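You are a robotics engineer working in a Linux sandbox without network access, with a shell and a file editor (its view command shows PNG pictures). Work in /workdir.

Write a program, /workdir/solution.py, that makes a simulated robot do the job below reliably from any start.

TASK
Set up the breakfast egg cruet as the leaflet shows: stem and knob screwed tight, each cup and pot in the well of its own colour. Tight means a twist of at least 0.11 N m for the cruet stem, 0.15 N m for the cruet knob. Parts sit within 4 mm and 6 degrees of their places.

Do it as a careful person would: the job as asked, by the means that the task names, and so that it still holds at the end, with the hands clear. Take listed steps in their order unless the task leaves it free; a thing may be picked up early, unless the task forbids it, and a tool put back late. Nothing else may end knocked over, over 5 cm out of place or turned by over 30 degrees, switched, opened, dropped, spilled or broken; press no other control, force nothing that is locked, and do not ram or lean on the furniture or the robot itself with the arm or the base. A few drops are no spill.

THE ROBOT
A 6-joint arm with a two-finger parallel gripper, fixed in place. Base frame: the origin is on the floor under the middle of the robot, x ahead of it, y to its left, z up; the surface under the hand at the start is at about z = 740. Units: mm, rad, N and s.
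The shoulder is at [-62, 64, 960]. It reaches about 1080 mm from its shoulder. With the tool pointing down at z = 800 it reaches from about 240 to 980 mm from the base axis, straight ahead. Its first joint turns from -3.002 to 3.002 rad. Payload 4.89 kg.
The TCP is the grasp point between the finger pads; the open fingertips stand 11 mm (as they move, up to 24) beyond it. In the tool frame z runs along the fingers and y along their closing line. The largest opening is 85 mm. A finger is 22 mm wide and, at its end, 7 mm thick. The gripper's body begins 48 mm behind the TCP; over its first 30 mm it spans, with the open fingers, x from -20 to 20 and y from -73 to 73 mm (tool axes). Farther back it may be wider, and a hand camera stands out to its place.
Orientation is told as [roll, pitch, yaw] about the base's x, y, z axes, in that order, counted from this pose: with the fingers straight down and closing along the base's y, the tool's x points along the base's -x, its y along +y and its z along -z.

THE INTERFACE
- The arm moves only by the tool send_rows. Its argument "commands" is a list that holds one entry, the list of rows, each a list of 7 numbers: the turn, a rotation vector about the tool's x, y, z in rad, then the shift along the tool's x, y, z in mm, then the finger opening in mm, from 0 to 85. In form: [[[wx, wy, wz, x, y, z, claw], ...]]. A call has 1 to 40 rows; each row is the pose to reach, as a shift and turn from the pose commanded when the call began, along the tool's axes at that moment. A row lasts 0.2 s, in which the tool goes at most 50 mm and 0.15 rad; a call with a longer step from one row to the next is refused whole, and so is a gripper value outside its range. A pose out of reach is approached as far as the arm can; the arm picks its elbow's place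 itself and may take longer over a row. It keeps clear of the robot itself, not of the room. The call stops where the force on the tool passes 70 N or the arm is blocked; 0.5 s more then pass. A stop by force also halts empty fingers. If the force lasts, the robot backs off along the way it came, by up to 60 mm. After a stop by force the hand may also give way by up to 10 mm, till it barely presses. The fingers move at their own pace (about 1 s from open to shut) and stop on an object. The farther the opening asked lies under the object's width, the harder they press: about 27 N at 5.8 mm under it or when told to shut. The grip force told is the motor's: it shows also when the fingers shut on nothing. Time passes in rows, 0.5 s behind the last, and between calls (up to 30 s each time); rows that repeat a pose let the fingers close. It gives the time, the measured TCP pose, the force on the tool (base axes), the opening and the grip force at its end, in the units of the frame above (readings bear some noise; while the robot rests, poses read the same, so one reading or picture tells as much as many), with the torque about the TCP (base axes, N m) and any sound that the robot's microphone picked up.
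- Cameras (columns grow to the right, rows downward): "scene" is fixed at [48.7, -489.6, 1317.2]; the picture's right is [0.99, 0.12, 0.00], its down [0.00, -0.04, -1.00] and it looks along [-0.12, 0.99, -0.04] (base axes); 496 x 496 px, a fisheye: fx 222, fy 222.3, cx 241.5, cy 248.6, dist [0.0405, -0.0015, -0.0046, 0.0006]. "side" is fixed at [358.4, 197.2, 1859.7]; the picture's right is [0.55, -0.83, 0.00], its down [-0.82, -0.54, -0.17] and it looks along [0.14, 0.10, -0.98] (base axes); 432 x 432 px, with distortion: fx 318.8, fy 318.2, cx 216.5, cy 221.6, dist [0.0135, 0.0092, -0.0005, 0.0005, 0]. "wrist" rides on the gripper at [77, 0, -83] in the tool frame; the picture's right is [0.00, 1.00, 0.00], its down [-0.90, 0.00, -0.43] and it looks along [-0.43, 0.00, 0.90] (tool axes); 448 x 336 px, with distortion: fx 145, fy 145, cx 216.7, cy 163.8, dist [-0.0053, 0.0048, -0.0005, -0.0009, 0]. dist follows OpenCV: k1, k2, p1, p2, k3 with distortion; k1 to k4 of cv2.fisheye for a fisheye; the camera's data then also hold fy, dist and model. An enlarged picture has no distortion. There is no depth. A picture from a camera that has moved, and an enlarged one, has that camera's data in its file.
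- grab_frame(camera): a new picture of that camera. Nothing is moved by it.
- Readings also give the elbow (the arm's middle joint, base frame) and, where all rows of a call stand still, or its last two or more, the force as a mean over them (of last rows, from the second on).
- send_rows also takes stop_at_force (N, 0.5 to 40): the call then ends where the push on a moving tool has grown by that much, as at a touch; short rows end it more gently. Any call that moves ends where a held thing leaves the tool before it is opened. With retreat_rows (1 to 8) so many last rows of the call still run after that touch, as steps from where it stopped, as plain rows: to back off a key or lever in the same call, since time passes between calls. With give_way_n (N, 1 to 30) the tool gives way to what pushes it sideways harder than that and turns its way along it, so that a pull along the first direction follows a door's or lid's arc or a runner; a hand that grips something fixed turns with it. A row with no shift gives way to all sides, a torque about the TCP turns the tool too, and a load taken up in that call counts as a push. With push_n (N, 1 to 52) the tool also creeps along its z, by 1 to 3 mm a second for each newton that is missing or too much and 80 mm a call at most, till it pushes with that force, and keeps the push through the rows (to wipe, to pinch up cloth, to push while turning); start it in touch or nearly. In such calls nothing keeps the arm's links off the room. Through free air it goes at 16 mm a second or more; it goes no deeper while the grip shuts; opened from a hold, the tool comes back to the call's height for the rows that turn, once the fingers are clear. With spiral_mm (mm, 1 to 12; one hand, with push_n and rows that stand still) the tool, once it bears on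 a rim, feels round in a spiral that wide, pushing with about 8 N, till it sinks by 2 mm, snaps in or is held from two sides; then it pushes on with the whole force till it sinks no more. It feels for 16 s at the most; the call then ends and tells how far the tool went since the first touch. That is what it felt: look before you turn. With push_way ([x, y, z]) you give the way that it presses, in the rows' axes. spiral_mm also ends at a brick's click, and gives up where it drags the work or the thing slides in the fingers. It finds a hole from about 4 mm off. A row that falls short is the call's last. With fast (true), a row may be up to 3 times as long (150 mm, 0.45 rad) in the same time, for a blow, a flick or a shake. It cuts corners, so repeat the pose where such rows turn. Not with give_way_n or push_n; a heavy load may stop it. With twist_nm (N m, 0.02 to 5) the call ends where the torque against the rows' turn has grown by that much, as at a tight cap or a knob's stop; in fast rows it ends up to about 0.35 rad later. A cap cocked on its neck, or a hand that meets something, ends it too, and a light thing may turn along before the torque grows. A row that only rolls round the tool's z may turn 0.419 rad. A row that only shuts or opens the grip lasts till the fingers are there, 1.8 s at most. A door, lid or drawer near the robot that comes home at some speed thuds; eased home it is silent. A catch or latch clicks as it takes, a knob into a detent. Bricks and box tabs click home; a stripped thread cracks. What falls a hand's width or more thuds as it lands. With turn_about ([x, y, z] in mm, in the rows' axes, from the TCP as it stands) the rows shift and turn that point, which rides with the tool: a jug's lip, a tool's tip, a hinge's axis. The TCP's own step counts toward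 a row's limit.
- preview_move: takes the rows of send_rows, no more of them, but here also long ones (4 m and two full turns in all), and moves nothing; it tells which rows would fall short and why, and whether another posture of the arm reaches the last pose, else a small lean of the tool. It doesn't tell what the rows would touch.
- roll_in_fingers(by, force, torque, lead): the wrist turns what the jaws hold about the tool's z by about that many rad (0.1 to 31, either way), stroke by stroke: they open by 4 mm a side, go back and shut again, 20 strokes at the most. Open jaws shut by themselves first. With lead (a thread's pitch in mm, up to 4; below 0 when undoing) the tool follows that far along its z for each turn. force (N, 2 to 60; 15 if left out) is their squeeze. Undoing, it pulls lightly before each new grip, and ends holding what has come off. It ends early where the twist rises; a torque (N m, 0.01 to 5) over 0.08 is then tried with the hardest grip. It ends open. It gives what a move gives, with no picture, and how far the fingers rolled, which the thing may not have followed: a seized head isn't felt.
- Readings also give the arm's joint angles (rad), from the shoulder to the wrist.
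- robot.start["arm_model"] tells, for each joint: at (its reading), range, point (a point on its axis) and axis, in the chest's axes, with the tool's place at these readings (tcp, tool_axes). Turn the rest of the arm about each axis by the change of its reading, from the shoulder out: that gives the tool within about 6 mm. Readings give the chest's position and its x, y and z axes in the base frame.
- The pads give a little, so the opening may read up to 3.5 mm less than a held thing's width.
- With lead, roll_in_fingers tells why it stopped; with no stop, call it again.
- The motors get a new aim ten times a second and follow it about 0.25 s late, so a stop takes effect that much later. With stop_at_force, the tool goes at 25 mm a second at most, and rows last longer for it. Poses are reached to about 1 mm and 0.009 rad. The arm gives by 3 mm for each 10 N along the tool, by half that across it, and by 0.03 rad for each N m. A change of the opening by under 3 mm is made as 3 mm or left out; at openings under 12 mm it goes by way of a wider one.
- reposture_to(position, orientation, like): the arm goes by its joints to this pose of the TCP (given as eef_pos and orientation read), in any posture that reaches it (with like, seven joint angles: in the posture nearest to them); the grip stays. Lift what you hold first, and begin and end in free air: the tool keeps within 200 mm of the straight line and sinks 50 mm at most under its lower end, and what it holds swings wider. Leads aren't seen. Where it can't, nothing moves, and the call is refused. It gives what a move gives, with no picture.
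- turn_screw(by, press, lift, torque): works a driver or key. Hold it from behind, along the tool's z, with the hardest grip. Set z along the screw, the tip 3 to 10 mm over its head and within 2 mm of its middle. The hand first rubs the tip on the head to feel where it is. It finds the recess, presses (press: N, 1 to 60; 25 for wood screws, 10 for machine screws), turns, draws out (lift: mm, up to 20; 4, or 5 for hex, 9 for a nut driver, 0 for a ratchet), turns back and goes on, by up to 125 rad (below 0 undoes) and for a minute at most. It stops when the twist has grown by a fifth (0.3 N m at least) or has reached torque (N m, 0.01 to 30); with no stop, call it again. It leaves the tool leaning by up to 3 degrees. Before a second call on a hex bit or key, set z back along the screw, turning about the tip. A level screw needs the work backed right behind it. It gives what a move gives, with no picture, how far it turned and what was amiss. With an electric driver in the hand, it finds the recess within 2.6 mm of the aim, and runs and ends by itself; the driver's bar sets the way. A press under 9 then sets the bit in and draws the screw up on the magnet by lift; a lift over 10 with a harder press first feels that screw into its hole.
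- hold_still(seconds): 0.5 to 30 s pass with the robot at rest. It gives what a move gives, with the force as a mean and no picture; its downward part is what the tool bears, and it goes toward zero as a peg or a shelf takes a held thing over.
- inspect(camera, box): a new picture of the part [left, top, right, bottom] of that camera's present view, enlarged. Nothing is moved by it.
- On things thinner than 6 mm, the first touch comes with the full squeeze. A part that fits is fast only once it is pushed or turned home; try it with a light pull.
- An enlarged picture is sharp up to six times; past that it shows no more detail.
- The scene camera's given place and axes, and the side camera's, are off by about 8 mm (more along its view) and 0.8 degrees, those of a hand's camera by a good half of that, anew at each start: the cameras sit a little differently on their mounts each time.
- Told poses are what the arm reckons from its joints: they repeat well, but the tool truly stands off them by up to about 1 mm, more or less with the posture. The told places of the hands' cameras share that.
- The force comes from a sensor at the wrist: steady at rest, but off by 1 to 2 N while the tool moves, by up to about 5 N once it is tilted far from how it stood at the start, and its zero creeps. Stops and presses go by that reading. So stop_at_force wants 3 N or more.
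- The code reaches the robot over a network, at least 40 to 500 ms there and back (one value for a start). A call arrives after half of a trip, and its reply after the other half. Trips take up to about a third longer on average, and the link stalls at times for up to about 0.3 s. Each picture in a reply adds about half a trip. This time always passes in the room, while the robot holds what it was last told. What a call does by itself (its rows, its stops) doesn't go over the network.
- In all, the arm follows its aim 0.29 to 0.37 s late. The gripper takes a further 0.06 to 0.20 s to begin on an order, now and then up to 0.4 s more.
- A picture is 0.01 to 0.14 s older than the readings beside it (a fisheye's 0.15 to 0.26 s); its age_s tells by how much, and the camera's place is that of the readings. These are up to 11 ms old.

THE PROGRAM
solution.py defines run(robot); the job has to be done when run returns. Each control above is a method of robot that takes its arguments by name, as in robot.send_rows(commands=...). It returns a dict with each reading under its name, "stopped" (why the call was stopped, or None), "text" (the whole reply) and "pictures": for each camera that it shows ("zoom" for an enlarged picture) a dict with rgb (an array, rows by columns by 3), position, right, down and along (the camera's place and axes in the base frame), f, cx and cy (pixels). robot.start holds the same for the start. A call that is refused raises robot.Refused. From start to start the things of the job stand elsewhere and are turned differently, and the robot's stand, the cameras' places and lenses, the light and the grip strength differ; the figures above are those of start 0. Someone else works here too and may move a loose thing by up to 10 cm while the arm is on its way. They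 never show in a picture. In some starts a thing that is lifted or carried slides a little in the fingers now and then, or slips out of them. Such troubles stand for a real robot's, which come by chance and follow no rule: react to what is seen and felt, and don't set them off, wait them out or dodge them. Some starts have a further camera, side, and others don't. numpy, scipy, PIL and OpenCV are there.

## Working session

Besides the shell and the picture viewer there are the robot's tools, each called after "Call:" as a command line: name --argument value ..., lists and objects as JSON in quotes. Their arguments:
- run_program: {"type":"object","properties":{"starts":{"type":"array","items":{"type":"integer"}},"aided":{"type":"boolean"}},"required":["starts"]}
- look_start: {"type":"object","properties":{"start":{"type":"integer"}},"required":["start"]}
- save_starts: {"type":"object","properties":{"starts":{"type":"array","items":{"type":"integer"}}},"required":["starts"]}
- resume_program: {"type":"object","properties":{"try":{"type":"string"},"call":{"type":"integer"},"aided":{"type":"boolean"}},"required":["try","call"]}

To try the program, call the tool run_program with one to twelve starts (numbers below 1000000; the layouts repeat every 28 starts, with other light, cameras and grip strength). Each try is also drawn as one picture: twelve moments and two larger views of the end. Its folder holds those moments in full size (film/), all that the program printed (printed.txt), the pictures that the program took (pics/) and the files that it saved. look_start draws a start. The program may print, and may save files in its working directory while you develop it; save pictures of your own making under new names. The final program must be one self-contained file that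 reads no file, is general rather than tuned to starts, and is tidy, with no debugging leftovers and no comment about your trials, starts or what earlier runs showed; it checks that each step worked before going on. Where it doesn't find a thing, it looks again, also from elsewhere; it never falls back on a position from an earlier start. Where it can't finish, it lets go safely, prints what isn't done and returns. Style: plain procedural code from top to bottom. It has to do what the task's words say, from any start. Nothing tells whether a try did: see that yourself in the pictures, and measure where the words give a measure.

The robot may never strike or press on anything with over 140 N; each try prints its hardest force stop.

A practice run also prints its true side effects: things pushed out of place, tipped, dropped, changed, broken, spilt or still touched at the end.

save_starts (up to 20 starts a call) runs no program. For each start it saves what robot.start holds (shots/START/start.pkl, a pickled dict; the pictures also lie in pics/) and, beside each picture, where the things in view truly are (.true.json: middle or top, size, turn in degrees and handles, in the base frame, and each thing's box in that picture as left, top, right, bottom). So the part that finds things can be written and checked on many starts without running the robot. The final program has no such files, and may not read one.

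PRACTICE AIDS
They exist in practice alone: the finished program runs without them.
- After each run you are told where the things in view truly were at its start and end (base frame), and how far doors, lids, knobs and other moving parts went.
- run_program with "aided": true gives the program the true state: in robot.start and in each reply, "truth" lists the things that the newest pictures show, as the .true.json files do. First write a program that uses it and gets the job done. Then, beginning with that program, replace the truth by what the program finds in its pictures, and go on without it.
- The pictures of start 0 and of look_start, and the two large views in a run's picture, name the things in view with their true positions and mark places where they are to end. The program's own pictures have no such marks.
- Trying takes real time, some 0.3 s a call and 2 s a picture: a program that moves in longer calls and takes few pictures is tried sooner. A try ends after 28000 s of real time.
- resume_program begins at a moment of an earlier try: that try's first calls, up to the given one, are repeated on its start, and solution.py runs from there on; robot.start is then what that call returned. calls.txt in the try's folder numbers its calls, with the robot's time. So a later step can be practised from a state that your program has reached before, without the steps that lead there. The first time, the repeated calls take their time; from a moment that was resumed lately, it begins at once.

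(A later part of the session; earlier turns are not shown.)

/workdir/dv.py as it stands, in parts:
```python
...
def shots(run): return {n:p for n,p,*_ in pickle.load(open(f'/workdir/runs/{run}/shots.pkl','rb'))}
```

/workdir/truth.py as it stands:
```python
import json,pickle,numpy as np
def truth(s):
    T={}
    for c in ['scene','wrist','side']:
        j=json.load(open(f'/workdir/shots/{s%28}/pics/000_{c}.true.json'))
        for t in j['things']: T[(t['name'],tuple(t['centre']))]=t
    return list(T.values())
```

View /workdir/v/a.png

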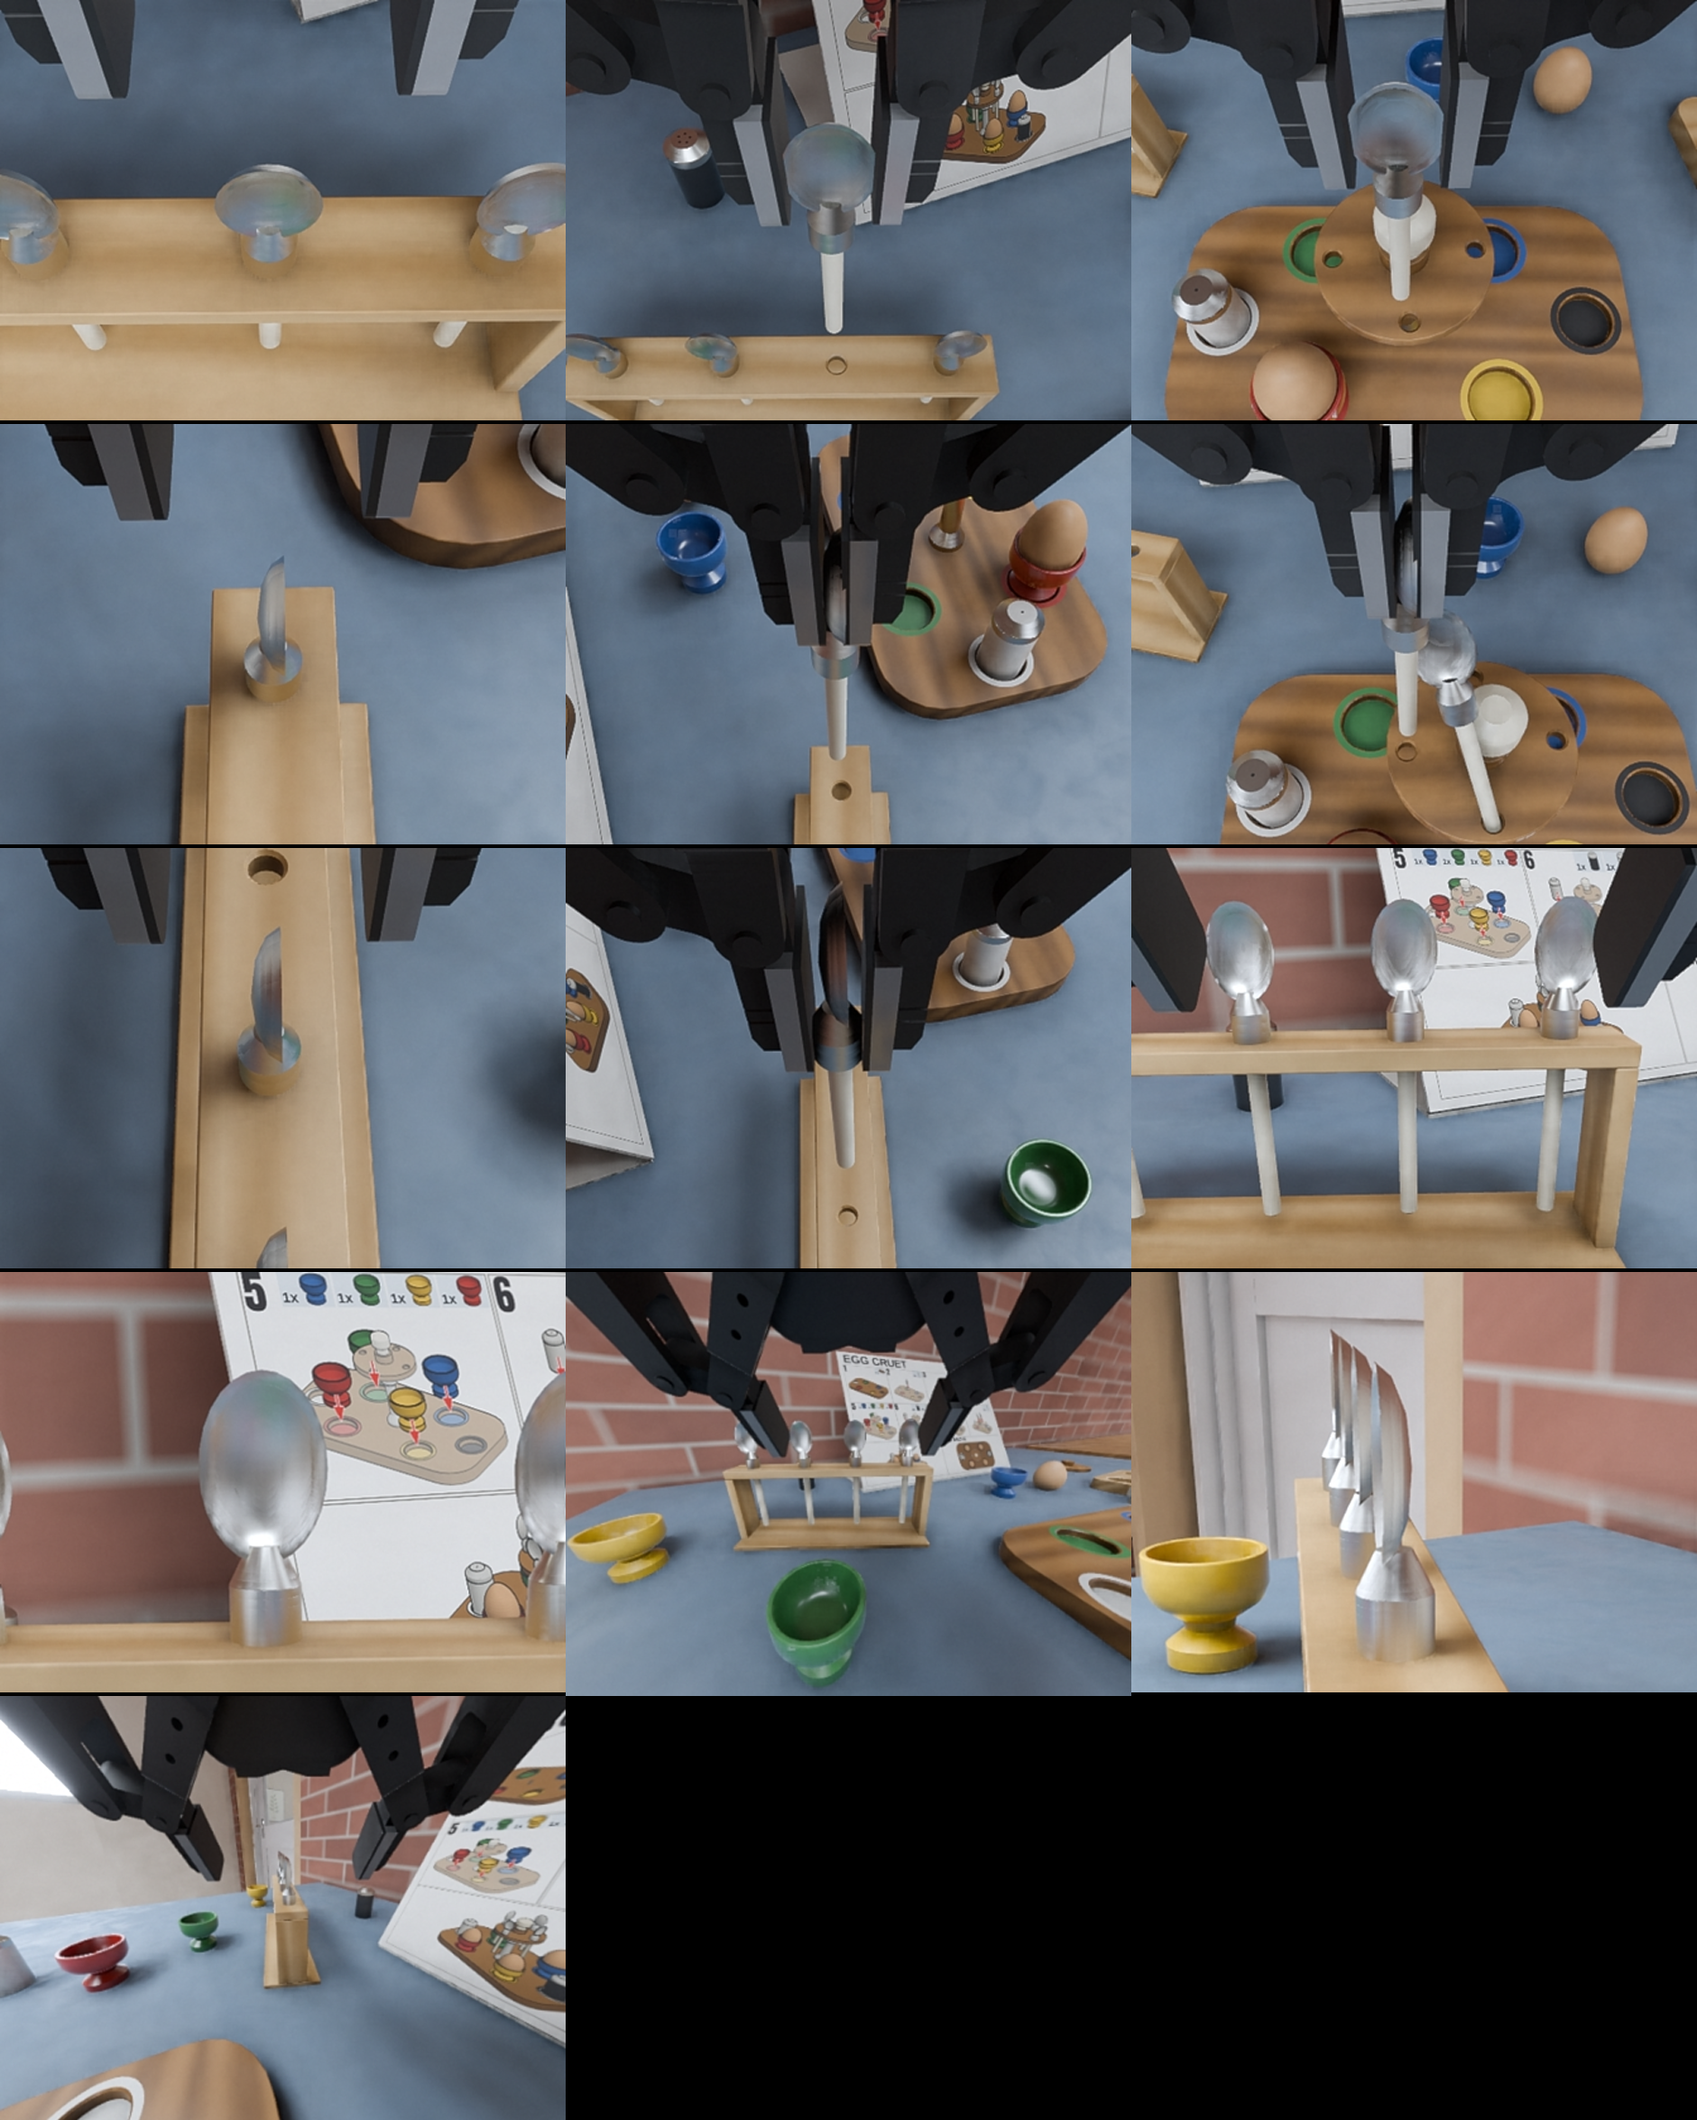

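```bash
cd /workdir; cat > dev_survey.py <<'E'
import sys; sys.path.insert(0,'/workdir')
import pickle, numpy as np
from scipy.spatial.transform import Rotation
from truth import truth
FLIP=np.diag([-1.,1,-1]); UP=np.array([0,0,1.])
def turn(v): return Rotation.from_rotvec(v).as_matrix()
def heading(a): return np.array([np.cos(a),np.sin(a),0])
def wrap(a): return (a+np.pi)%(2*np.pi)-np.pi
def tool_axes(yaw,lean): return turn(yaw*UP)@turn([0,-lean,0])@FLIP
def run(robot):
    S={}; shots=[]
    def rd(r):
        S['r']=r; S['p']=np.array(r['eef_pos']); S['A']=A=Rotation.from_euler('xyz',r['orientation']).as_matrix()@FLIP
        j=r['joint angles']; rough=j[0]-j[-1]; yaw=rough+wrap(np.arctan2(-A[0,1],A[1,1])-rough)
        S['pose']=np.r_[S['p'],yaw,np.arctan2(A[:,2]@heading(yaw),-A[2,2])]
    def go(goal,gap=85):
        a=S['pose']; goal=np.array(goal,float); d=goal-a
        n=int(np.ceil(max(np.linalg.norm(d[:3])/45,np.hypot(d[3],d[4])/.14,1)))
        P=[a+d*k/n for k in range(1,n+1)]+[goal]
        while P:
            rows=[[*map(float,Rotation.from_matrix(S['A'].T@tool_axes(*q[3:])).as_rotvec()),*map(float,S['A'].T@(q[:3]-S['p'])),gap] for q in P[:20]]; P=P[20:]
            rd(robot.send_rows(commands=[rows]))
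        print(S['r']['time_s'],(S['pose']-goal).round(3),S['r']['joint angles'],S['r']['stopped'],flush=True)
    def shot(name,box):
        shots.append((name,robot.inspect(camera='wrist',box=box)['pictures']['zoom'],S['r']['eef_pos'],S['r']['orientation']))
    def station(name,az,r,lean):
        go([*(r*heading(az))[:2],1150,az,lean]); shot(name+'a',[0,0,250,188]); shot(name+'b',[198,0,448,188])
    rd(robot.start)
    for s in range(28):
        st=pickle.load(open(f'/workdir/shots/{s}/start.pkl','rb'))
        if np.abs(np.array(st['eef_pos'])-S['p']).max()<3: break
    B=np.array([t for t in truth(s) if t['name']=='cruet base'][0]['centre']); az=np.arctan2(B[1],B[0])
    go(np.r_[S['p'][:2],1150,0,0])
    station('first',np.arctan2(S['p'][1],S['p'][0]),480,.25)
    for k,(dy,z,back) in enumerate([(0,1000,30),(1.6,1000,30),(1.6,860,45),(0,860,45),(-1.6,860,45),(-1.6,1000,30)]):
        go([*(B+back*heading(az+dy))[:2],z,az+dy,0]); shot('cal%d'%k,[100,12,335,188] if z>900 else [92,0,342,188])
    go(np.r_[S['p'][:2],1150,az-1,0])
    for k,(d,r,lean) in enumerate([(-.55,480,.15),(-.6,760,.2),(-.2,760,.2),(.2,760,.2),(.6,760,.2),(.55,480,.15),(0,480,.25)]):
        station('st%d'%k,az+d,r,lean)
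    if s==0:
        for gap,yaw in ((85,1.45),(85,-.12),(50,1.45),(22,1.45)):
            go([330,150,1150,yaw,0],gap); go([330,150,1150,yaw,0],gap)
            shots.append(('grip',robot.inspect(camera='scene',box=[300,205,420,325])['pictures']['zoom'],S['r']['eef_pos'],S['r']['orientation']))
    pickle.dump(shots,open('shots.pkl','wb'))
E
cp dev_survey.py solution.py
```

```text
(no output)
```

Call:
run_program --starts '[0,1,2,3,4,5,6,7,8,9,10,11]' --aided true

```text
start 0: the program ran to its end; ended at 60 s after 50 calls; force stops 0; side effects: none; picture: runs/010_start0/film.png
truly, at the start (base frame, mm): cruet base middle [450.0, 327.0, 755.0], turned -53.0 degrees; spoon ring middle [890.0, 212.0, 750.0], turned 164.0 degrees; red egg cup middle [243.0, 508.0, 763.0], turned 47.0 degrees; boiled egg middle [734.0, -16.0, 768.0], turned 37.0 degrees; egg spoon middle [373.0, 724.0, 812.0], turned -68.0 degrees; yellow egg cup middle [288.0, 794.0, 763.0], turned 148.0 degrees; boiled egg middle [671.0, 343.0, 768.0], turned -127.0 degrees; egg spoon middle [393.0, 674.0, 812.0], turned -68.0 degrees; green egg cup middle [294.0, 597.0, 763.0], turned 51.0 degrees; boiled egg middle [574.0, 124.0, 768.0], turned -102.0 degrees; egg spoon middle [413.0, 624.0, 812.0], turned -68.0 degrees; blue egg cup middle [614.0, 424.0, 763.0], turned -117.0 degrees; boiled egg middle [852.0, 46.0, 768.0], turned 40.0 degrees; egg spoon middle [434.0, 574.0, 812.0], turned -68.0 degrees; salt pot middle [156.0, 474.0, 770.0], turned 99.0 degrees; pepper pot middle [527.0, 780.0, 770.0], turned -124.0 degrees
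truly, at the end (base frame, mm): cruet base middle [450.0, 327.0, 755.0], turned -53.0 degrees; spoon ring middle [890.0, 212.0, 750.0], turned 164.0 degrees; red egg cup middle [243.0, 508.0, 763.0], turned 47.0 degrees; boiled egg middle [734.0, -16.0, 768.0], turned 37.0 degrees; egg spoon middle [373.0, 724.0, 812.0], turned -68.0 degrees; yellow egg cup middle [288.0, 794.0, 763.0], turned 148.0 degrees; boiled egg middle [671.0, 343.0, 768.0], turned -127.0 degrees; egg spoon middle [393.0, 674.0, 812.0], turned -68.0 degrees; green egg cup middle [294.0, 597.0, 763.0], turned 51.0 degrees; boiled egg middle [574.0, 124.0, 768.0], turned -102.0 degrees; egg spoon middle [413.0, 624.0, 812.0], turned -68.0 degrees; blue egg cup middle [614.0, 424.0, 763.0], turned -117.0 degrees; boiled egg middle [852.0, 46.0, 768.0], turned 40.0 degrees; egg spoon middle [434.0, 574.0, 812.0], turned -68.0 degrees; salt pot middle [156.0, 474.0, 770.0], turned 99.0 degrees; pepper pot middle [527.0, 780.0, 770.0], turned -124.0 degrees
1.4 [0.  0.  0.6 0.  0. ] [1.089, 0.037, 0.0, 1.513, 1.552, 1.571, 1.089] None
4.3 [ 0.186 -0.166 -0.2    0.    -0.001] [1.042, -0.255, 0.0, 1.855, 1.845, 1.524, -0.192] None
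7.5 [-0.569 -0.336 -1.    -0.     0.003] [0.442, 0.129, 0.0, 1.81, 1.941, 1.569, -0.187] None
11.1 [-0.263  0.856  0.5   -0.003 -0.002] [0.494, 0.066, 0.0, 1.874, 1.941, 1.573, -1.731] None
13.1 [ 0.105 -0.816  0.     0.006 -0.002] [0.52, 0.26, 0.0, 2.065, 2.321, 1.573, -1.712] None
16.8 [0.196 0.047 0.    0.001 0.   ] [0.449, 0.342, 0.0, 1.948, 2.29, 1.571, -0.182] None
20.3 [-0.279 -0.439  0.3   -0.005 -0.004] [0.339, 0.246, 0.0, 2.086, 2.334, 1.566, 1.316] None
22.4 [ 0.181  0.874 -0.4    0.005  0.002] [0.374, 0.059, 0.0, 1.881, 1.937, 1.573, 1.34] None
24.5 [-0.7   -0.4   -0.1   -0.005  0.   ] [0.372, -0.009, 0.0, 1.562, 1.555, 1.569, 0.749] None
26.7 [0.574 0.107 0.8   0.001 0.002] [-0.265, -0.312, 0.0, 1.854, 1.684, 1.518, -0.342] None
29.6 [ 0.506  0.719 -0.8    0.003 -0.001] [-0.175, 0.358, 0.0, 1.19, 1.742, 1.529, -0.202] None
32.5 [-0.52   0.284 -0.2   -0.002  0.001] [0.262, 0.37, 0.0, 1.171, 1.74, 1.541, -0.162] None
35.4 [-0.402 -0.606  0.    -0.     0.002] [0.693, 0.407, 0.0, 1.121, 1.73, 1.545, -0.131] None
38.2 [-0.467 -0.384  0.2   -0.001 -0.004] [1.115, 0.471, 0.0, 1.025, 1.688, 1.546, -0.11] None
41.0 [ 0.846 -1.018 -0.4    0.008  0.003] [0.984, -0.213, 0.0, 1.787, 1.724, 1.541, -0.201] None
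43.6 [-0.405 -0.668  0.3   -0.005 -0.004] [0.356, -0.337, 0.0, 1.908, 1.808, 1.506, -0.26] None
46.5 [-0.1    0.6    0.2   -0.001  0.003] [0.058, -0.517, 0.0, 1.929, 1.415, 1.567, -1.393] None
47.6 [ 0.1   -0.6   -0.1   -0.001 -0.001] [0.058, -0.511, 0.0, 1.925, 1.408, 1.573, -1.393] None
51.2 [-0.2    0.     0.     0.005 -0.   ] [0.063, -0.513, 0.0, 1.925, 1.412, 1.576, 0.178] None
52.5 [-0.2   -0.1    0.    -0.002 -0.002] [0.054, -0.515, 0.0, 1.927, 1.41, 1.566, 0.178] None
56.1 [ 0.4    0.3    0.2    0.    -0.002] [0.059, -0.511, 0.0, 1.925, 1.412, 1.573, -1.391] None
57.3 [ 0.4    0.3    0.2   -0.001 -0.002] [0.059, -0.511, 0.0, 1.925, 1.414, 1.573, -1.389] None
58.8 [-0.6    0.1   -0.9   -0.001 -0.002] [0.059, -0.515, 0.0, 1.929, 1.414, 1.573, -1.389] None
60.0 [ 0.3    0.2    0.1   -0.001  0.009] [0.052, -0.52, 0.0, 1.93, 1.419, 1.562, -1.398] None

start 1: the program ran to its end; ended at 39 s after 38 calls; force stops 0; side effects: none; picture: runs/010_start1/film.png
truly, at the start (base frame, mm): cruet base middle [537.0, 265.0, 755.0], turned -44.0 degrees; spoon ring middle [878.0, 195.0, 750.0], turned -51.0 degrees; red egg cup middle [532.0, 536.0, 763.0], turned -130.0 degrees; boiled egg middle [751.0, 286.0, 768.0], turned 144.0 degrees; egg spoon middle [350.0, 714.0, 812.0], turned -63.0 degrees; yellow egg cup middle [321.0, 431.0, 763.0], turned 179.0 degrees; boiled egg middle [817.0, 17.0, 768.0], turned 132.0 degrees; egg spoon middle [375.0, 666.0, 812.0], turned -63.0 degrees; green egg cup middle [439.0, 446.0, 763.0], turned -74.0 degrees; boiled egg middle [941.0, 131.0, 768.0], turned -48.0 degrees; egg spoon middle [399.0, 618.0, 812.0], turned -63.0 degrees; blue egg cup middle [706.0, 372.0, 763.0], turned -114.0 degrees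; boiled egg middle [977.0, 55.0, 768.0], turned -59.0 degrees; egg spoon middle [424.0, 570.0, 812.0], turned -63.0 degrees; salt pot middle [161.0, 420.0, 770.0], turned -130.0 degrees; pepper pot middle [229.0, 551.0, 770.0], turned 145.0 degrees
truly, at the end (base frame, mm): cruet base middle [537.0, 265.0, 755.0], turned -44.0 degrees; spoon ring middle [878.0, 195.0, 750.0], turned -51.0 degrees; red egg cup middle [532.0, 536.0, 763.0], turned -130.0 degrees; boiled egg middle [751.0, 286.0, 768.0], turned 144.0 degrees; egg spoon middle [350.0, 714.0, 812.0], turned -63.0 degrees; yellow egg cup middle [321.0, 431.0, 763.0], turned 179.0 degrees; boiled egg middle [817.0, 17.0, 768.0], turned 132.0 degrees; egg spoon middle [375.0, 666.0, 812.0], turned -63.0 degrees; green egg cup middle [439.0, 446.0, 763.0], turned -74.0 degrees; boiled egg middle [941.0, 131.0, 768.0], turned -48.0 degrees; egg spoon middle [399.0, 618.0, 812.0], turned -63.0 degrees; blue egg cup middle [706.0, 372.0, 763.0], turned -114.0 degrees; boiled egg middle [977.0, 55.0, 768.0], turned -59.0 degrees; egg spoon middle [424.0, 570.0, 812.0], turned -63.0 degrees; salt pot middle [161.0, 420.0, 770.0], turned -130.0 degrees; pepper pot middle [229.0, 551.0, 770.0], turned 145.0 degrees
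1.3 [ 0.1  0.3 -0.1  0.   0. ] [0.101, -0.014, 0.0, 1.567, 1.555, 1.571, 0.101] None
2.8 [-0.097  0.158 -0.4   -0.003  0.003] [0.009, -0.365, 0.0, 1.927, 1.803, 1.494, -0.311] None
4.9 [-1.103  0.524  0.1    0.006 -0.002] [0.271, 0.215, 0.0, 1.702, 1.913, 1.569, -0.195] None
8.3 [ 0.156 -0.503 -0.3   -0.002 -0.003] [0.314, 0.152, 0.0, 1.78, 1.93, 1.574, -1.74] None
10.1 [0.084 0.245 0.4   0.003 0.004] [0.342, 0.33, 0.0, 1.965, 2.297, 1.567, -1.721] None
13.7 [-0.054 -0.814  0.5   -0.003 -0.004] [0.276, 0.414, 0.0, 1.838, 2.248, 1.574, -0.182] None
17.1 [ 0.373  0.618 -0.8    0.002 -0.005] [0.175, 0.325, 0.0, 1.976, 2.3, 1.566, 1.314] None
18.9 [-1.085  0.179  0.4    0.002  0.005] [0.206, 0.14, 0.0, 1.794, 1.937, 1.574, 1.346] None
20.9 [-0.4    0.     0.1   -0.004 -0.002] [0.202, 0.08, 0.0, 1.468, 1.548, 1.569, 0.749] None
23.2 [ 1.411e+00  1.970e-01 -6.000e-01 -1.000e-03  4.000e-03] [-0.461, -0.311, 0.0, 1.857, 1.688, 1.515, -0.365] None
25.8 [ 0.404  0.842 -0.6    0.008 -0.01 ] [-0.36, 0.363, 0.0, 1.18, 1.73, 1.531, -0.222] None
28.5 [ 0.536  0.38   0.3   -0.004  0.006] [0.077, 0.36, 0.0, 1.189, 1.752, 1.539, -0.173] None
31.2 [-0.03  -0.22   0.6   -0.     0.004] [0.51, 0.387, 0.0, 1.147, 1.737, 1.539, -0.145] None
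33.7 [ 0.01   0.098  0.2   -0.005 -0.003] [0.939, 0.443, 0.0, 1.065, 1.705, 1.552, -0.112] None
36.3 [ 1.565e+00 -1.175e+00 -2.000e-01  1.000e-03  2.000e-03] [0.794, -0.236, 0.0, 1.803, 1.716, 1.534, -0.213] None
38.6 [0.559 0.585 0.1   0.005 0.001] [0.159, -0.353, 0.0, 1.918, 1.806, 1.497, -0.297] None

start 2: the program ran to its end; ended at 42 s after 38 calls; force stops 0; side effects: none; picture: runs/010_start2/film.png
truly, at the start (base frame, mm): cruet base middle [514.0, 441.0, 755.0], turned 44.0 degrees; spoon ring middle [991.0, 322.0, 750.0], turned -85.0 degrees; red egg cup middle [283.0, 366.0, 763.0], turned -157.0 degrees; boiled egg middle [820.0, 423.0, 768.0], turned -135.0 degrees; egg spoon middle [422.0, 791.0, 812.0], turned -46.0 degrees; yellow egg cup middle [371.0, 518.0, 763.0], turned 25.0 degrees; boiled egg middle [943.0, 187.0, 768.0], turned 117.0 degrees; egg spoon middle [459.0, 753.0, 812.0], turned -46.0 degrees; green egg cup middle [522.0, 854.0, 763.0], turned 32.0 degrees; boiled egg middle [582.0, 257.0, 768.0], turned -102.0 degrees; egg spoon middle [497.0, 714.0, 812.0], turned -46.0 degrees; blue egg cup middle [314.0, 620.0, 763.0], turned 21.0 degrees; boiled egg middle [910.0, 123.0, 768.0], turned 120.0 degrees; egg spoon middle [534.0, 675.0, 812.0], turned -46.0 degrees; salt pot middle [223.0, 574.0, 770.0], turned 70.0 degrees; pepper pot middle [598.0, 623.0, 770.0], turned -76.0 degrees
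truly, at the end (base frame, mm): cruet base middle [514.0, 441.0, 755.0], turned 44.0 degrees; spoon ring middle [991.0, 322.0, 750.0], turned -85.0 degrees; red egg cup middle [283.0, 366.0, 763.0], turned -157.0 degrees; boiled egg middle [820.0, 423.0, 768.0], turned -135.0 degrees; egg spoon middle [422.0, 791.0, 812.0], turned -46.0 degrees; yellow egg cup middle [371.0, 518.0, 763.0], turned 25.0 degrees; boiled egg middle [943.0, 187.0, 768.0], turned 117.0 degrees; egg spoon middle [459.0, 753.0, 812.0], turned -46.0 degrees; green egg cup middle [522.0, 854.0, 763.0], turned 32.0 degrees; boiled egg middle [582.0, 257.0, 768.0], turned -102.0 degrees; egg spoon middle [497.0, 714.0, 812.0], turned -46.0 degrees; blue egg cup middle [314.0, 620.0, 763.0], turned 21.0 degrees; boiled egg middle [910.0, 123.0, 768.0], turned 120.0 degrees; egg spoon middle [534.0, 675.0, 812.0], turned -46.0 degrees; salt pot middle [223.0, 574.0, 770.0], turned 70.0 degrees; pepper pot middle [598.0, 623.0, 770.0], turned -76.0 degrees
1.6 [-0.4 -0.9 -0.5  0.   0. ] [0.974, -0.127, 0.0, 1.672, 1.545, 1.571, 0.974] None
4.3 [ 0.265  1.177  0.4   -0.     0.003] [0.951, -0.265, 0.0, 1.862, 1.845, 1.525, -0.194] None
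7.6 [-0.568 -0.135 -1.9    0.005 -0.004] [0.564, 0.419, 0.0, 1.431, 1.845, 1.569, -0.148] None
11.1 [ 0.091  0.112  0.    -0.002 -0.002] [0.606, 0.353, 0.0, 1.522, 1.874, 1.573, -1.702] None
13.0 [-0.613  0.818  0.    -0.003 -0.002] [0.632, 0.503, 0.0, 1.696, 2.199, 1.573, -1.676] None
16.5 [ 0.048 -0.502 -0.3   -0.002  0.   ] [0.565, 0.585, 0.0, 1.56, 2.145, 1.567, -0.141] None
20.1 [0.508 0.194 0.4   0.004 0.   ] [0.485, 0.49, 0.0, 1.717, 2.211, 1.569, 1.37] None
22.0 [-0.162  0.129  0.4   -0.003 -0.002] [0.51, 0.342, 0.0, 1.534, 1.874, 1.569, 1.403] None
24.1 [ 0.2    0.    -0.4    0.003  0.003] [0.511, 0.3, 0.0, 1.206, 1.504, 1.576, 0.799] None
26.6 [ 0.163  0.451 -0.8   -0.002 -0.003] [-0.173, -0.309, 0.0, 1.854, 1.682, 1.52, -0.325] None
29.3 [-0.181  0.043  0.2   -0.001 -0.003] [-0.087, 0.358, 0.0, 1.187, 1.737, 1.531, -0.194] None
32.0 [-0.817 -0.022 -0.4    0.003  0.002] [0.351, 0.375, 0.0, 1.168, 1.742, 1.541, -0.159] None
34.8 [ 0.617  0.594 -0.2    0.001  0.004] [0.778, 0.421, 0.0, 1.101, 1.724, 1.543, -0.127] None
37.5 [-0.122  0.575  0.3   -0.005 -0.004] [1.201, 0.487, 0.0, 1.0, 1.681, 1.553, -0.101] None
40.1 [ 0.8   -0.672 -0.7    0.001  0.005] [1.07, -0.201, 0.0, 1.78, 1.73, 1.539, -0.187] None
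41.8 [-1.32093e+02  8.88450e+01  5.00000e-01  3.43000e-01 -6.50000e-02] [0.829, -0.29, 0.0, 1.852, 1.744, 1.529, -0.22] None

start 3: the program ran to its end; ended at 43 s after 38 calls; force stops 0; side effects: none; picture: runs/010_start3/film.png
truly, at the start (base frame, mm): cruet base middle [490.0, 216.0, 755.0], turned -20.0 degrees; spoon ring middle [986.0, 174.0, 750.0], turned -18.0 degrees; red egg cup middle [654.0, 448.0, 763.0], turned -88.0 degrees; boiled egg middle [720.0, 400.0, 768.0], turned -75.0 degrees; egg spoon middle [450.0, 621.0, 812.0], turned -44.0 degrees; yellow egg cup middle [371.0, 419.0, 763.0], turned 122.0 degrees; boiled egg middle [721.0, 247.0, 768.0], turned 39.0 degrees; egg spoon middle [488.0, 583.0, 812.0], turned -44.0 degrees; green egg cup middle [303.0, 611.0, 763.0], turned -138.0 degrees; boiled egg middle [653.0, 50.0, 768.0], turned -67.0 degrees; egg spoon middle [527.0, 545.0, 812.0], turned -44.0 degrees; blue egg cup middle [510.0, 684.0, 763.0], turned 22.0 degrees; boiled egg middle [658.0, 299.0, 768.0], turned 146.0 degrees; egg spoon middle [565.0, 507.0, 812.0], turned -44.0 degrees; salt pot middle [402.0, 531.0, 770.0], turned 112.0 degrees; pepper pot middle [598.0, 364.0, 770.0], turned 65.0 degrees
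truly, at the end (base frame, mm): cruet base middle [490.0, 216.0, 755.0], turned -20.0 degrees; spoon ring middle [986.0, 174.0, 750.0], turned -18.0 degrees; red egg cup middle [654.0, 448.0, 763.0], turned -88.0 degrees; boiled egg middle [720.0, 400.0, 768.0], turned -75.0 degrees; egg spoon middle [450.0, 621.0, 812.0], turned -44.0 degrees; yellow egg cup middle [371.0, 419.0, 763.0], turned 122.0 degrees; boiled egg middle [721.0, 247.0, 768.0], turned 39.0 degrees; egg spoon middle [488.0, 583.0, 812.0], turned -44.0 degrees; green egg cup middle [303.0, 611.0, 763.0], turned -138.0 degrees; boiled egg middle [653.0, 50.0, 768.0], turned -67.0 degrees; egg spoon middle [527.0, 545.0, 812.0], turned -44.0 degrees; blue egg cup middle [510.0, 684.0, 763.0], turned 22.0 degrees; boiled egg middle [658.0, 299.0, 768.0], turned 146.0 degrees; egg spoon middle [565.0, 507.0, 812.0], turned -44.0 degrees; salt pot middle [402.0, 531.0, 770.0], turned 112.0 degrees; pepper pot middle [598.0, 364.0, 770.0], turned 65.0 degrees
1.8 [-0.3  0.   0.3  0.   0. ] [0.503, 0.038, 0.0, 1.513, 1.552, 1.571, 0.503] None
4.0 [-0.104  0.242 -0.5   -0.002  0.003] [0.426, -0.333, 0.0, 1.909, 1.822, 1.508, -0.253] None
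6.4 [ 0.249 -0.301 -0.8   -0.    -0.009] [0.197, 0.07, 0.0, 1.871, 1.932, 1.571, -0.218] None
10.1 [-0.403  0.414  0.4    0.004 -0.   ] [0.246, -0.007, 0.0, 1.951, 1.951, 1.569, -1.772] None
12.1 [-0.054 -0.829  0.1    0.003  0.002] [0.276, 0.201, 0.0, 2.145, 2.346, 1.569, -1.742] None
15.7 [ 0.223  0.649  0.    -0.004 -0.004] [0.206, 0.29, 0.0, 2.025, 2.311, 1.573, -0.206] None
19.3 [-0.041  0.089 -0.3   -0.     0.002] [0.089, 0.192, 0.0, 2.159, 2.356, 1.571, 1.272] None
21.3 [ 0.106 -0.407  0.4    0.002  0.002] [0.12, -0.01, 0.0, 1.953, 1.941, 1.573, 1.304] None
23.6 [-0.2   -0.5   -0.2   -0.    -0.007] [0.115, -0.073, 0.0, 1.623, 1.546, 1.566, 0.7] None
25.8 [-0.545  0.013  0.6   -0.005  0.005] [-0.513, -0.316, 0.0, 1.859, 1.686, 1.513, -0.37] None
28.6 [ 0.842  0.757 -0.3    0.005 -0.003] [-0.407, 0.361, 0.0, 1.183, 1.738, 1.531, -0.222] None
31.4 [ 0.529  0.214  0.2   -0.006  0.002] [0.028, 0.36, 0.0, 1.189, 1.747, 1.532, -0.178] None
34.2 [-1.264 -0.707 -0.8    0.002  0.004] [0.464, 0.38, 0.0, 1.161, 1.744, 1.541, -0.15] None
37.0 [-0.568 -0.182 -0.3    0.    -0.007] [0.894, 0.438, 0.0, 1.072, 1.703, 1.55, -0.12] None
39.8 [ 0.155 -0.236 -1.     0.     0.007] [0.75, -0.243, 0.0, 1.813, 1.723, 1.536, -0.211] None
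42.4 [ 0.581  0.085  0.     0.001 -0.006] [0.108, -0.353, 0.0, 1.916, 1.798, 1.497, -0.302] None

start 4: the program ran to its end; ended at 47 s after 38 calls; force stops 0; side effects: none; picture: runs/010_start4/film.png
truly, at the start (base frame, mm): cruet base middle [504.0, 276.0, 755.0], turned -143.0 degrees; spoon ring middle [881.0, 246.0, 750.0], turned 56.0 degrees; red egg cup middle [321.0, 454.0, 763.0], turned -93.0 degrees; boiled egg middle [844.0, 153.0, 768.0], turned 132.0 degrees; egg spoon middle [336.0, 735.0, 812.0], turned -56.0 degrees; yellow egg cup middle [201.0, 523.0, 763.0], turned 57.0 degrees; boiled egg middle [520.0, 86.0, 768.0], turned 149.0 degrees; egg spoon middle [366.0, 690.0, 812.0], turned -56.0 degrees; green egg cup middle [427.0, 434.0, 763.0], turned -37.0 degrees; boiled egg middle [867.0, 27.0, 768.0], turned 33.0 degrees; egg spoon middle [397.0, 646.0, 812.0], turned -56.0 degrees; blue egg cup middle [112.0, 550.0, 763.0], turned 139.0 degrees; boiled egg middle [939.0, 147.0, 768.0], turned 139.0 degrees; egg spoon middle [427.0, 601.0, 812.0], turned -56.0 degrees; salt pot middle [549.0, 784.0, 770.0], turned 30.0 degrees; pepper pot middle [135.0, 412.0, 770.0], turned -142.0 degrees
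truly, at the end (base frame, mm): cruet base middle [504.0, 276.0, 755.0], turned -143.0 degrees; spoon ring middle [881.0, 246.0, 750.0], turned 56.0 degrees; red egg cup middle [321.0, 454.0, 763.0], turned -93.0 degrees; boiled egg middle [844.0, 153.0, 768.0], turned 132.0 degrees; egg spoon middle [336.0, 735.0, 812.0], turned -56.0 degrees; yellow egg cup middle [201.0, 523.0, 763.0], turned 57.0 degrees; boiled egg middle [520.0, 86.0, 768.0], turned 149.0 degrees; egg spoon middle [366.0, 690.0, 812.0], turned -56.0 degrees; green egg cup middle [427.0, 434.0, 763.0], turned -37.0 degrees; boiled egg middle [867.0, 27.0, 768.0], turned 33.0 degrees; egg spoon middle [397.0, 646.0, 812.0], turned -56.0 degrees; blue egg cup middle [112.0, 550.0, 763.0], turned 139.0 degrees; boiled egg middle [939.0, 147.0, 768.0], turned 139.0 degrees; egg spoon middle [427.0, 601.0, 812.0], turned -56.0 degrees; salt pot middle [549.0, 784.0, 770.0], turned 30.0 degrees; pepper pot middle [135.0, 412.0, 770.0], turned -142.0 degrees
1.6 [-0.2  0.   0.   0.   0. ] [1.119, 0.044, 0.0, 1.508, 1.553, 1.571, 1.119] None
4.7 [ 0.144  0.332  0.2    0.002 -0.001] [1.073, -0.25, 0.0, 1.85, 1.847, 1.525, -0.19] None
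8.3 [-0.513 -1.609 -1.4   -0.002 -0.002] [0.305, 0.162, 0.0, 1.77, 1.929, 1.571, -0.192] None
12.1 [ 0.072  0.919 -0.2    0.002 -0.002] [0.358, 0.098, 0.0, 1.841, 1.943, 1.573, -1.745] None
14.2 [-0.643 -0.021  0.2    0.001  0.007] [0.382, 0.286, 0.0, 2.026, 2.307, 1.566, -1.719] None
18.0 [-0.369 -0.214  0.5   -0.007 -0.001] [0.314, 0.368, 0.0, 1.908, 2.274, 1.573, -0.18] None
21.7 [ 0.148 -0.016  0.6    0.001 -0.002] [0.208, 0.274, 0.0, 2.046, 2.323, 1.567, 1.306] None
23.8 [ 0.365  0.222 -0.5    0.003 -0.   ] [0.239, 0.093, 0.0, 1.847, 1.936, 1.573, 1.337] None
26.1 [-0.2    0.6    0.2   -0.     0.001] [0.239, 0.026, 0.0, 1.525, 1.555, 1.571, 0.738] None
28.6 [-0.124 -0.396  1.     0.001  0.004] [-0.412, -0.316, 0.0, 1.857, 1.686, 1.52, -0.361] None
31.7 [-0.28   1.007 -0.8   -0.002 -0.006] [-0.312, 0.36, 0.0, 1.187, 1.735, 1.532, -0.208] None
34.9 [-0.028 -0.331  0.3    0.002  0.004] [0.122, 0.361, 0.0, 1.185, 1.747, 1.538, -0.178] None
38.0 [-8.40e-02  1.06e-01  1.70e+00 -2.00e-03  1.00e-03] [0.555, 0.394, 0.0, 1.134, 1.726, 1.538, -0.14] None
40.9 [-2.46e-01 -7.67e-01 -1.50e+00 -0.00e+00  1.00e-03] [0.983, 0.445, 0.0, 1.068, 1.714, 1.548, -0.115] None
43.9 [0.988 0.195 0.5   0.004 0.   ] [0.845, -0.227, 0.0, 1.794, 1.714, 1.536, -0.206] None
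46.8 [-7.060e-01 -1.151e+00  1.700e+00 -3.000e-03  1.000e-03] [0.204, -0.354, 0.0, 1.915, 1.801, 1.497, -0.284] None

start 5: the program ran to its end; ended at 42 s after 38 calls; force stops 0; side effects: none; picture: runs/010_start5/film.png
truly, at the start (base frame, mm): cruet base middle [605.0, -280.0, 755.0], turned -90.0 degrees; spoon ring middle [778.0, -734.0, 750.0], turned -50.0 degrees; red egg cup middle [610.0, -58.0, 763.0], turned 12.0 degrees; boiled egg middle [407.0, -454.0, 768.0], turned -91.0 degrees; egg spoon middle [894.0, 42.0, 812.0], turned -119.0 degrees; yellow egg cup middle [721.0, 235.0, 763.0], turned -162.0 degrees; boiled egg middle [490.0, -519.0, 768.0], turned -90.0 degrees; egg spoon middle [867.0, -5.0, 812.0], turned -119.0 degrees; green egg cup middle [741.0, -211.0, 763.0], turned -143.0 degrees; boiled egg middle [578.0, -746.0, 768.0], turned -65.0 degrees; egg spoon middle [841.0, -52.0, 812.0], turned -119.0 degrees; blue egg cup middle [700.0, -90.0, 763.0], turned 83.0 degrees; boiled egg middle [506.0, -605.0, 768.0], turned -167.0 degrees; egg spoon middle [814.0, -99.0, 812.0], turned -119.0 degrees; salt pot middle [437.0, -43.0, 770.0], turned 71.0 degrees; pepper pot middle [730.0, 111.0, 770.0], turned 29.0 degrees
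truly, at the end (base frame, mm): cruet base middle [605.0, -280.0, 755.0], turned -90.0 degrees; spoon ring middle [778.0, -734.0, 750.0], turned -50.0 degrees; red egg cup middle [610.0, -58.0, 763.0], turned 12.0 degrees; boiled egg middle [407.0, -454.0, 768.0], turned -91.0 degrees; egg spoon middle [894.0, 42.0, 812.0], turned -119.0 degrees; yellow egg cup middle [721.0, 235.0, 763.0], turned -162.0 degrees; boiled egg middle [490.0, -519.0, 768.0], turned -90.0 degrees; egg spoon middle [867.0, -5.0, 812.0], turned -119.0 degrees; green egg cup middle [741.0, -211.0, 763.0], turned -143.0 degrees; boiled egg middle [578.0, -746.0, 768.0], turned -65.0 degrees; egg spoon middle [841.0, -52.0, 812.0], turned -119.0 degrees; blue egg cup middle [700.0, -90.0, 763.0], turned 83.0 degrees; boiled egg middle [506.0, -605.0, 768.0], turned -167.0 degrees; egg spoon middle [814.0, -99.0, 812.0], turned -119.0 degrees; salt pot middle [437.0, -43.0, 770.0], turned 71.0 degrees; pepper pot middle [730.0, 111.0, 770.0], turned 29.0 degrees
1.6 [ 0.1 -0.3 -0.1  0.   0. ] [-0.983, -0.187, 0.0, 1.721, 1.534, 1.571, -0.983] None
3.5 [ 0.075  0.038 -0.3    0.003  0.001] [-1.049, -0.344, 0.0, 1.909, 1.794, 1.463, -0.449] None
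6.3 [ 0.274  0.3   -0.3   -0.005 -0.004] [-0.682, 0.372, 0.0, 1.494, 1.862, 1.569, -0.244] None
9.9 [ 0.    -0.482  0.4    0.     0.002] [-0.649, 0.297, 0.0, 1.597, 1.895, 1.567, -1.815] None
11.8 [-1.     0.127  0.    -0.001 -0.005] [-0.621, 0.45, 0.0, 1.782, 2.236, 1.574, -1.787] None
15.4 [ 0.662 -0.4    0.5   -0.003 -0.004] [-0.677, 0.548, 0.0, 1.62, 2.164, 1.569, -0.243] None
18.9 [ 0.285  0.169 -0.3    0.004  0.002] [-0.766, 0.461, 0.0, 1.766, 2.231, 1.573, 1.264] None
20.9 [-0.21  -0.354 -0.1   -0.004  0.001] [-0.744, 0.305, 0.0, 1.583, 1.885, 1.574, 1.293] None
23.1 [-0.2   -0.2    0.6    0.002  0.005] [-0.744, 0.253, 0.0, 1.264, 1.522, 1.574, 0.688] None
25.6 [-0.592  0.26  -1.8    0.005  0.004] [-1.44, -0.239, 0.0, 1.808, 1.703, 1.497, -0.456] None
28.4 [-1.009e+00 -9.050e-01 -1.500e+00  1.000e-03 -8.000e-03] [-1.309, 0.443, 0.0, 1.066, 1.695, 1.517, -0.271] None
31.1 [ 1.550e+00 -1.431e+00 -1.700e+00 -4.000e-03 -1.000e-03] [-0.888, 0.394, 0.0, 1.14, 1.728, 1.525, -0.246] None
33.9 [ 4.17e-01  2.19e-01 -1.20e+00 -5.00e-03 -1.00e-03] [-0.459, 0.361, 0.0, 1.185, 1.742, 1.532, -0.216] None
36.6 [-0.884  0.11   1.     0.003 -0.001] [-0.026, 0.356, 0.0, 1.187, 1.738, 1.529, -0.192] None
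39.3 [ 0.056 -0.515 -0.7   -0.001  0.007] [-0.225, -0.316, 0.0, 1.862, 1.693, 1.515, -0.337] None
41.9 [-0.11   0.004  0.7   -0.     0.001] [-0.876, -0.358, 0.0, 1.918, 1.789, 1.466, -0.431] None

start 6: the program ran to its end; ended at 46 s after 38 calls; force stops 0; side effects: none; picture: runs/010_start6/film.png
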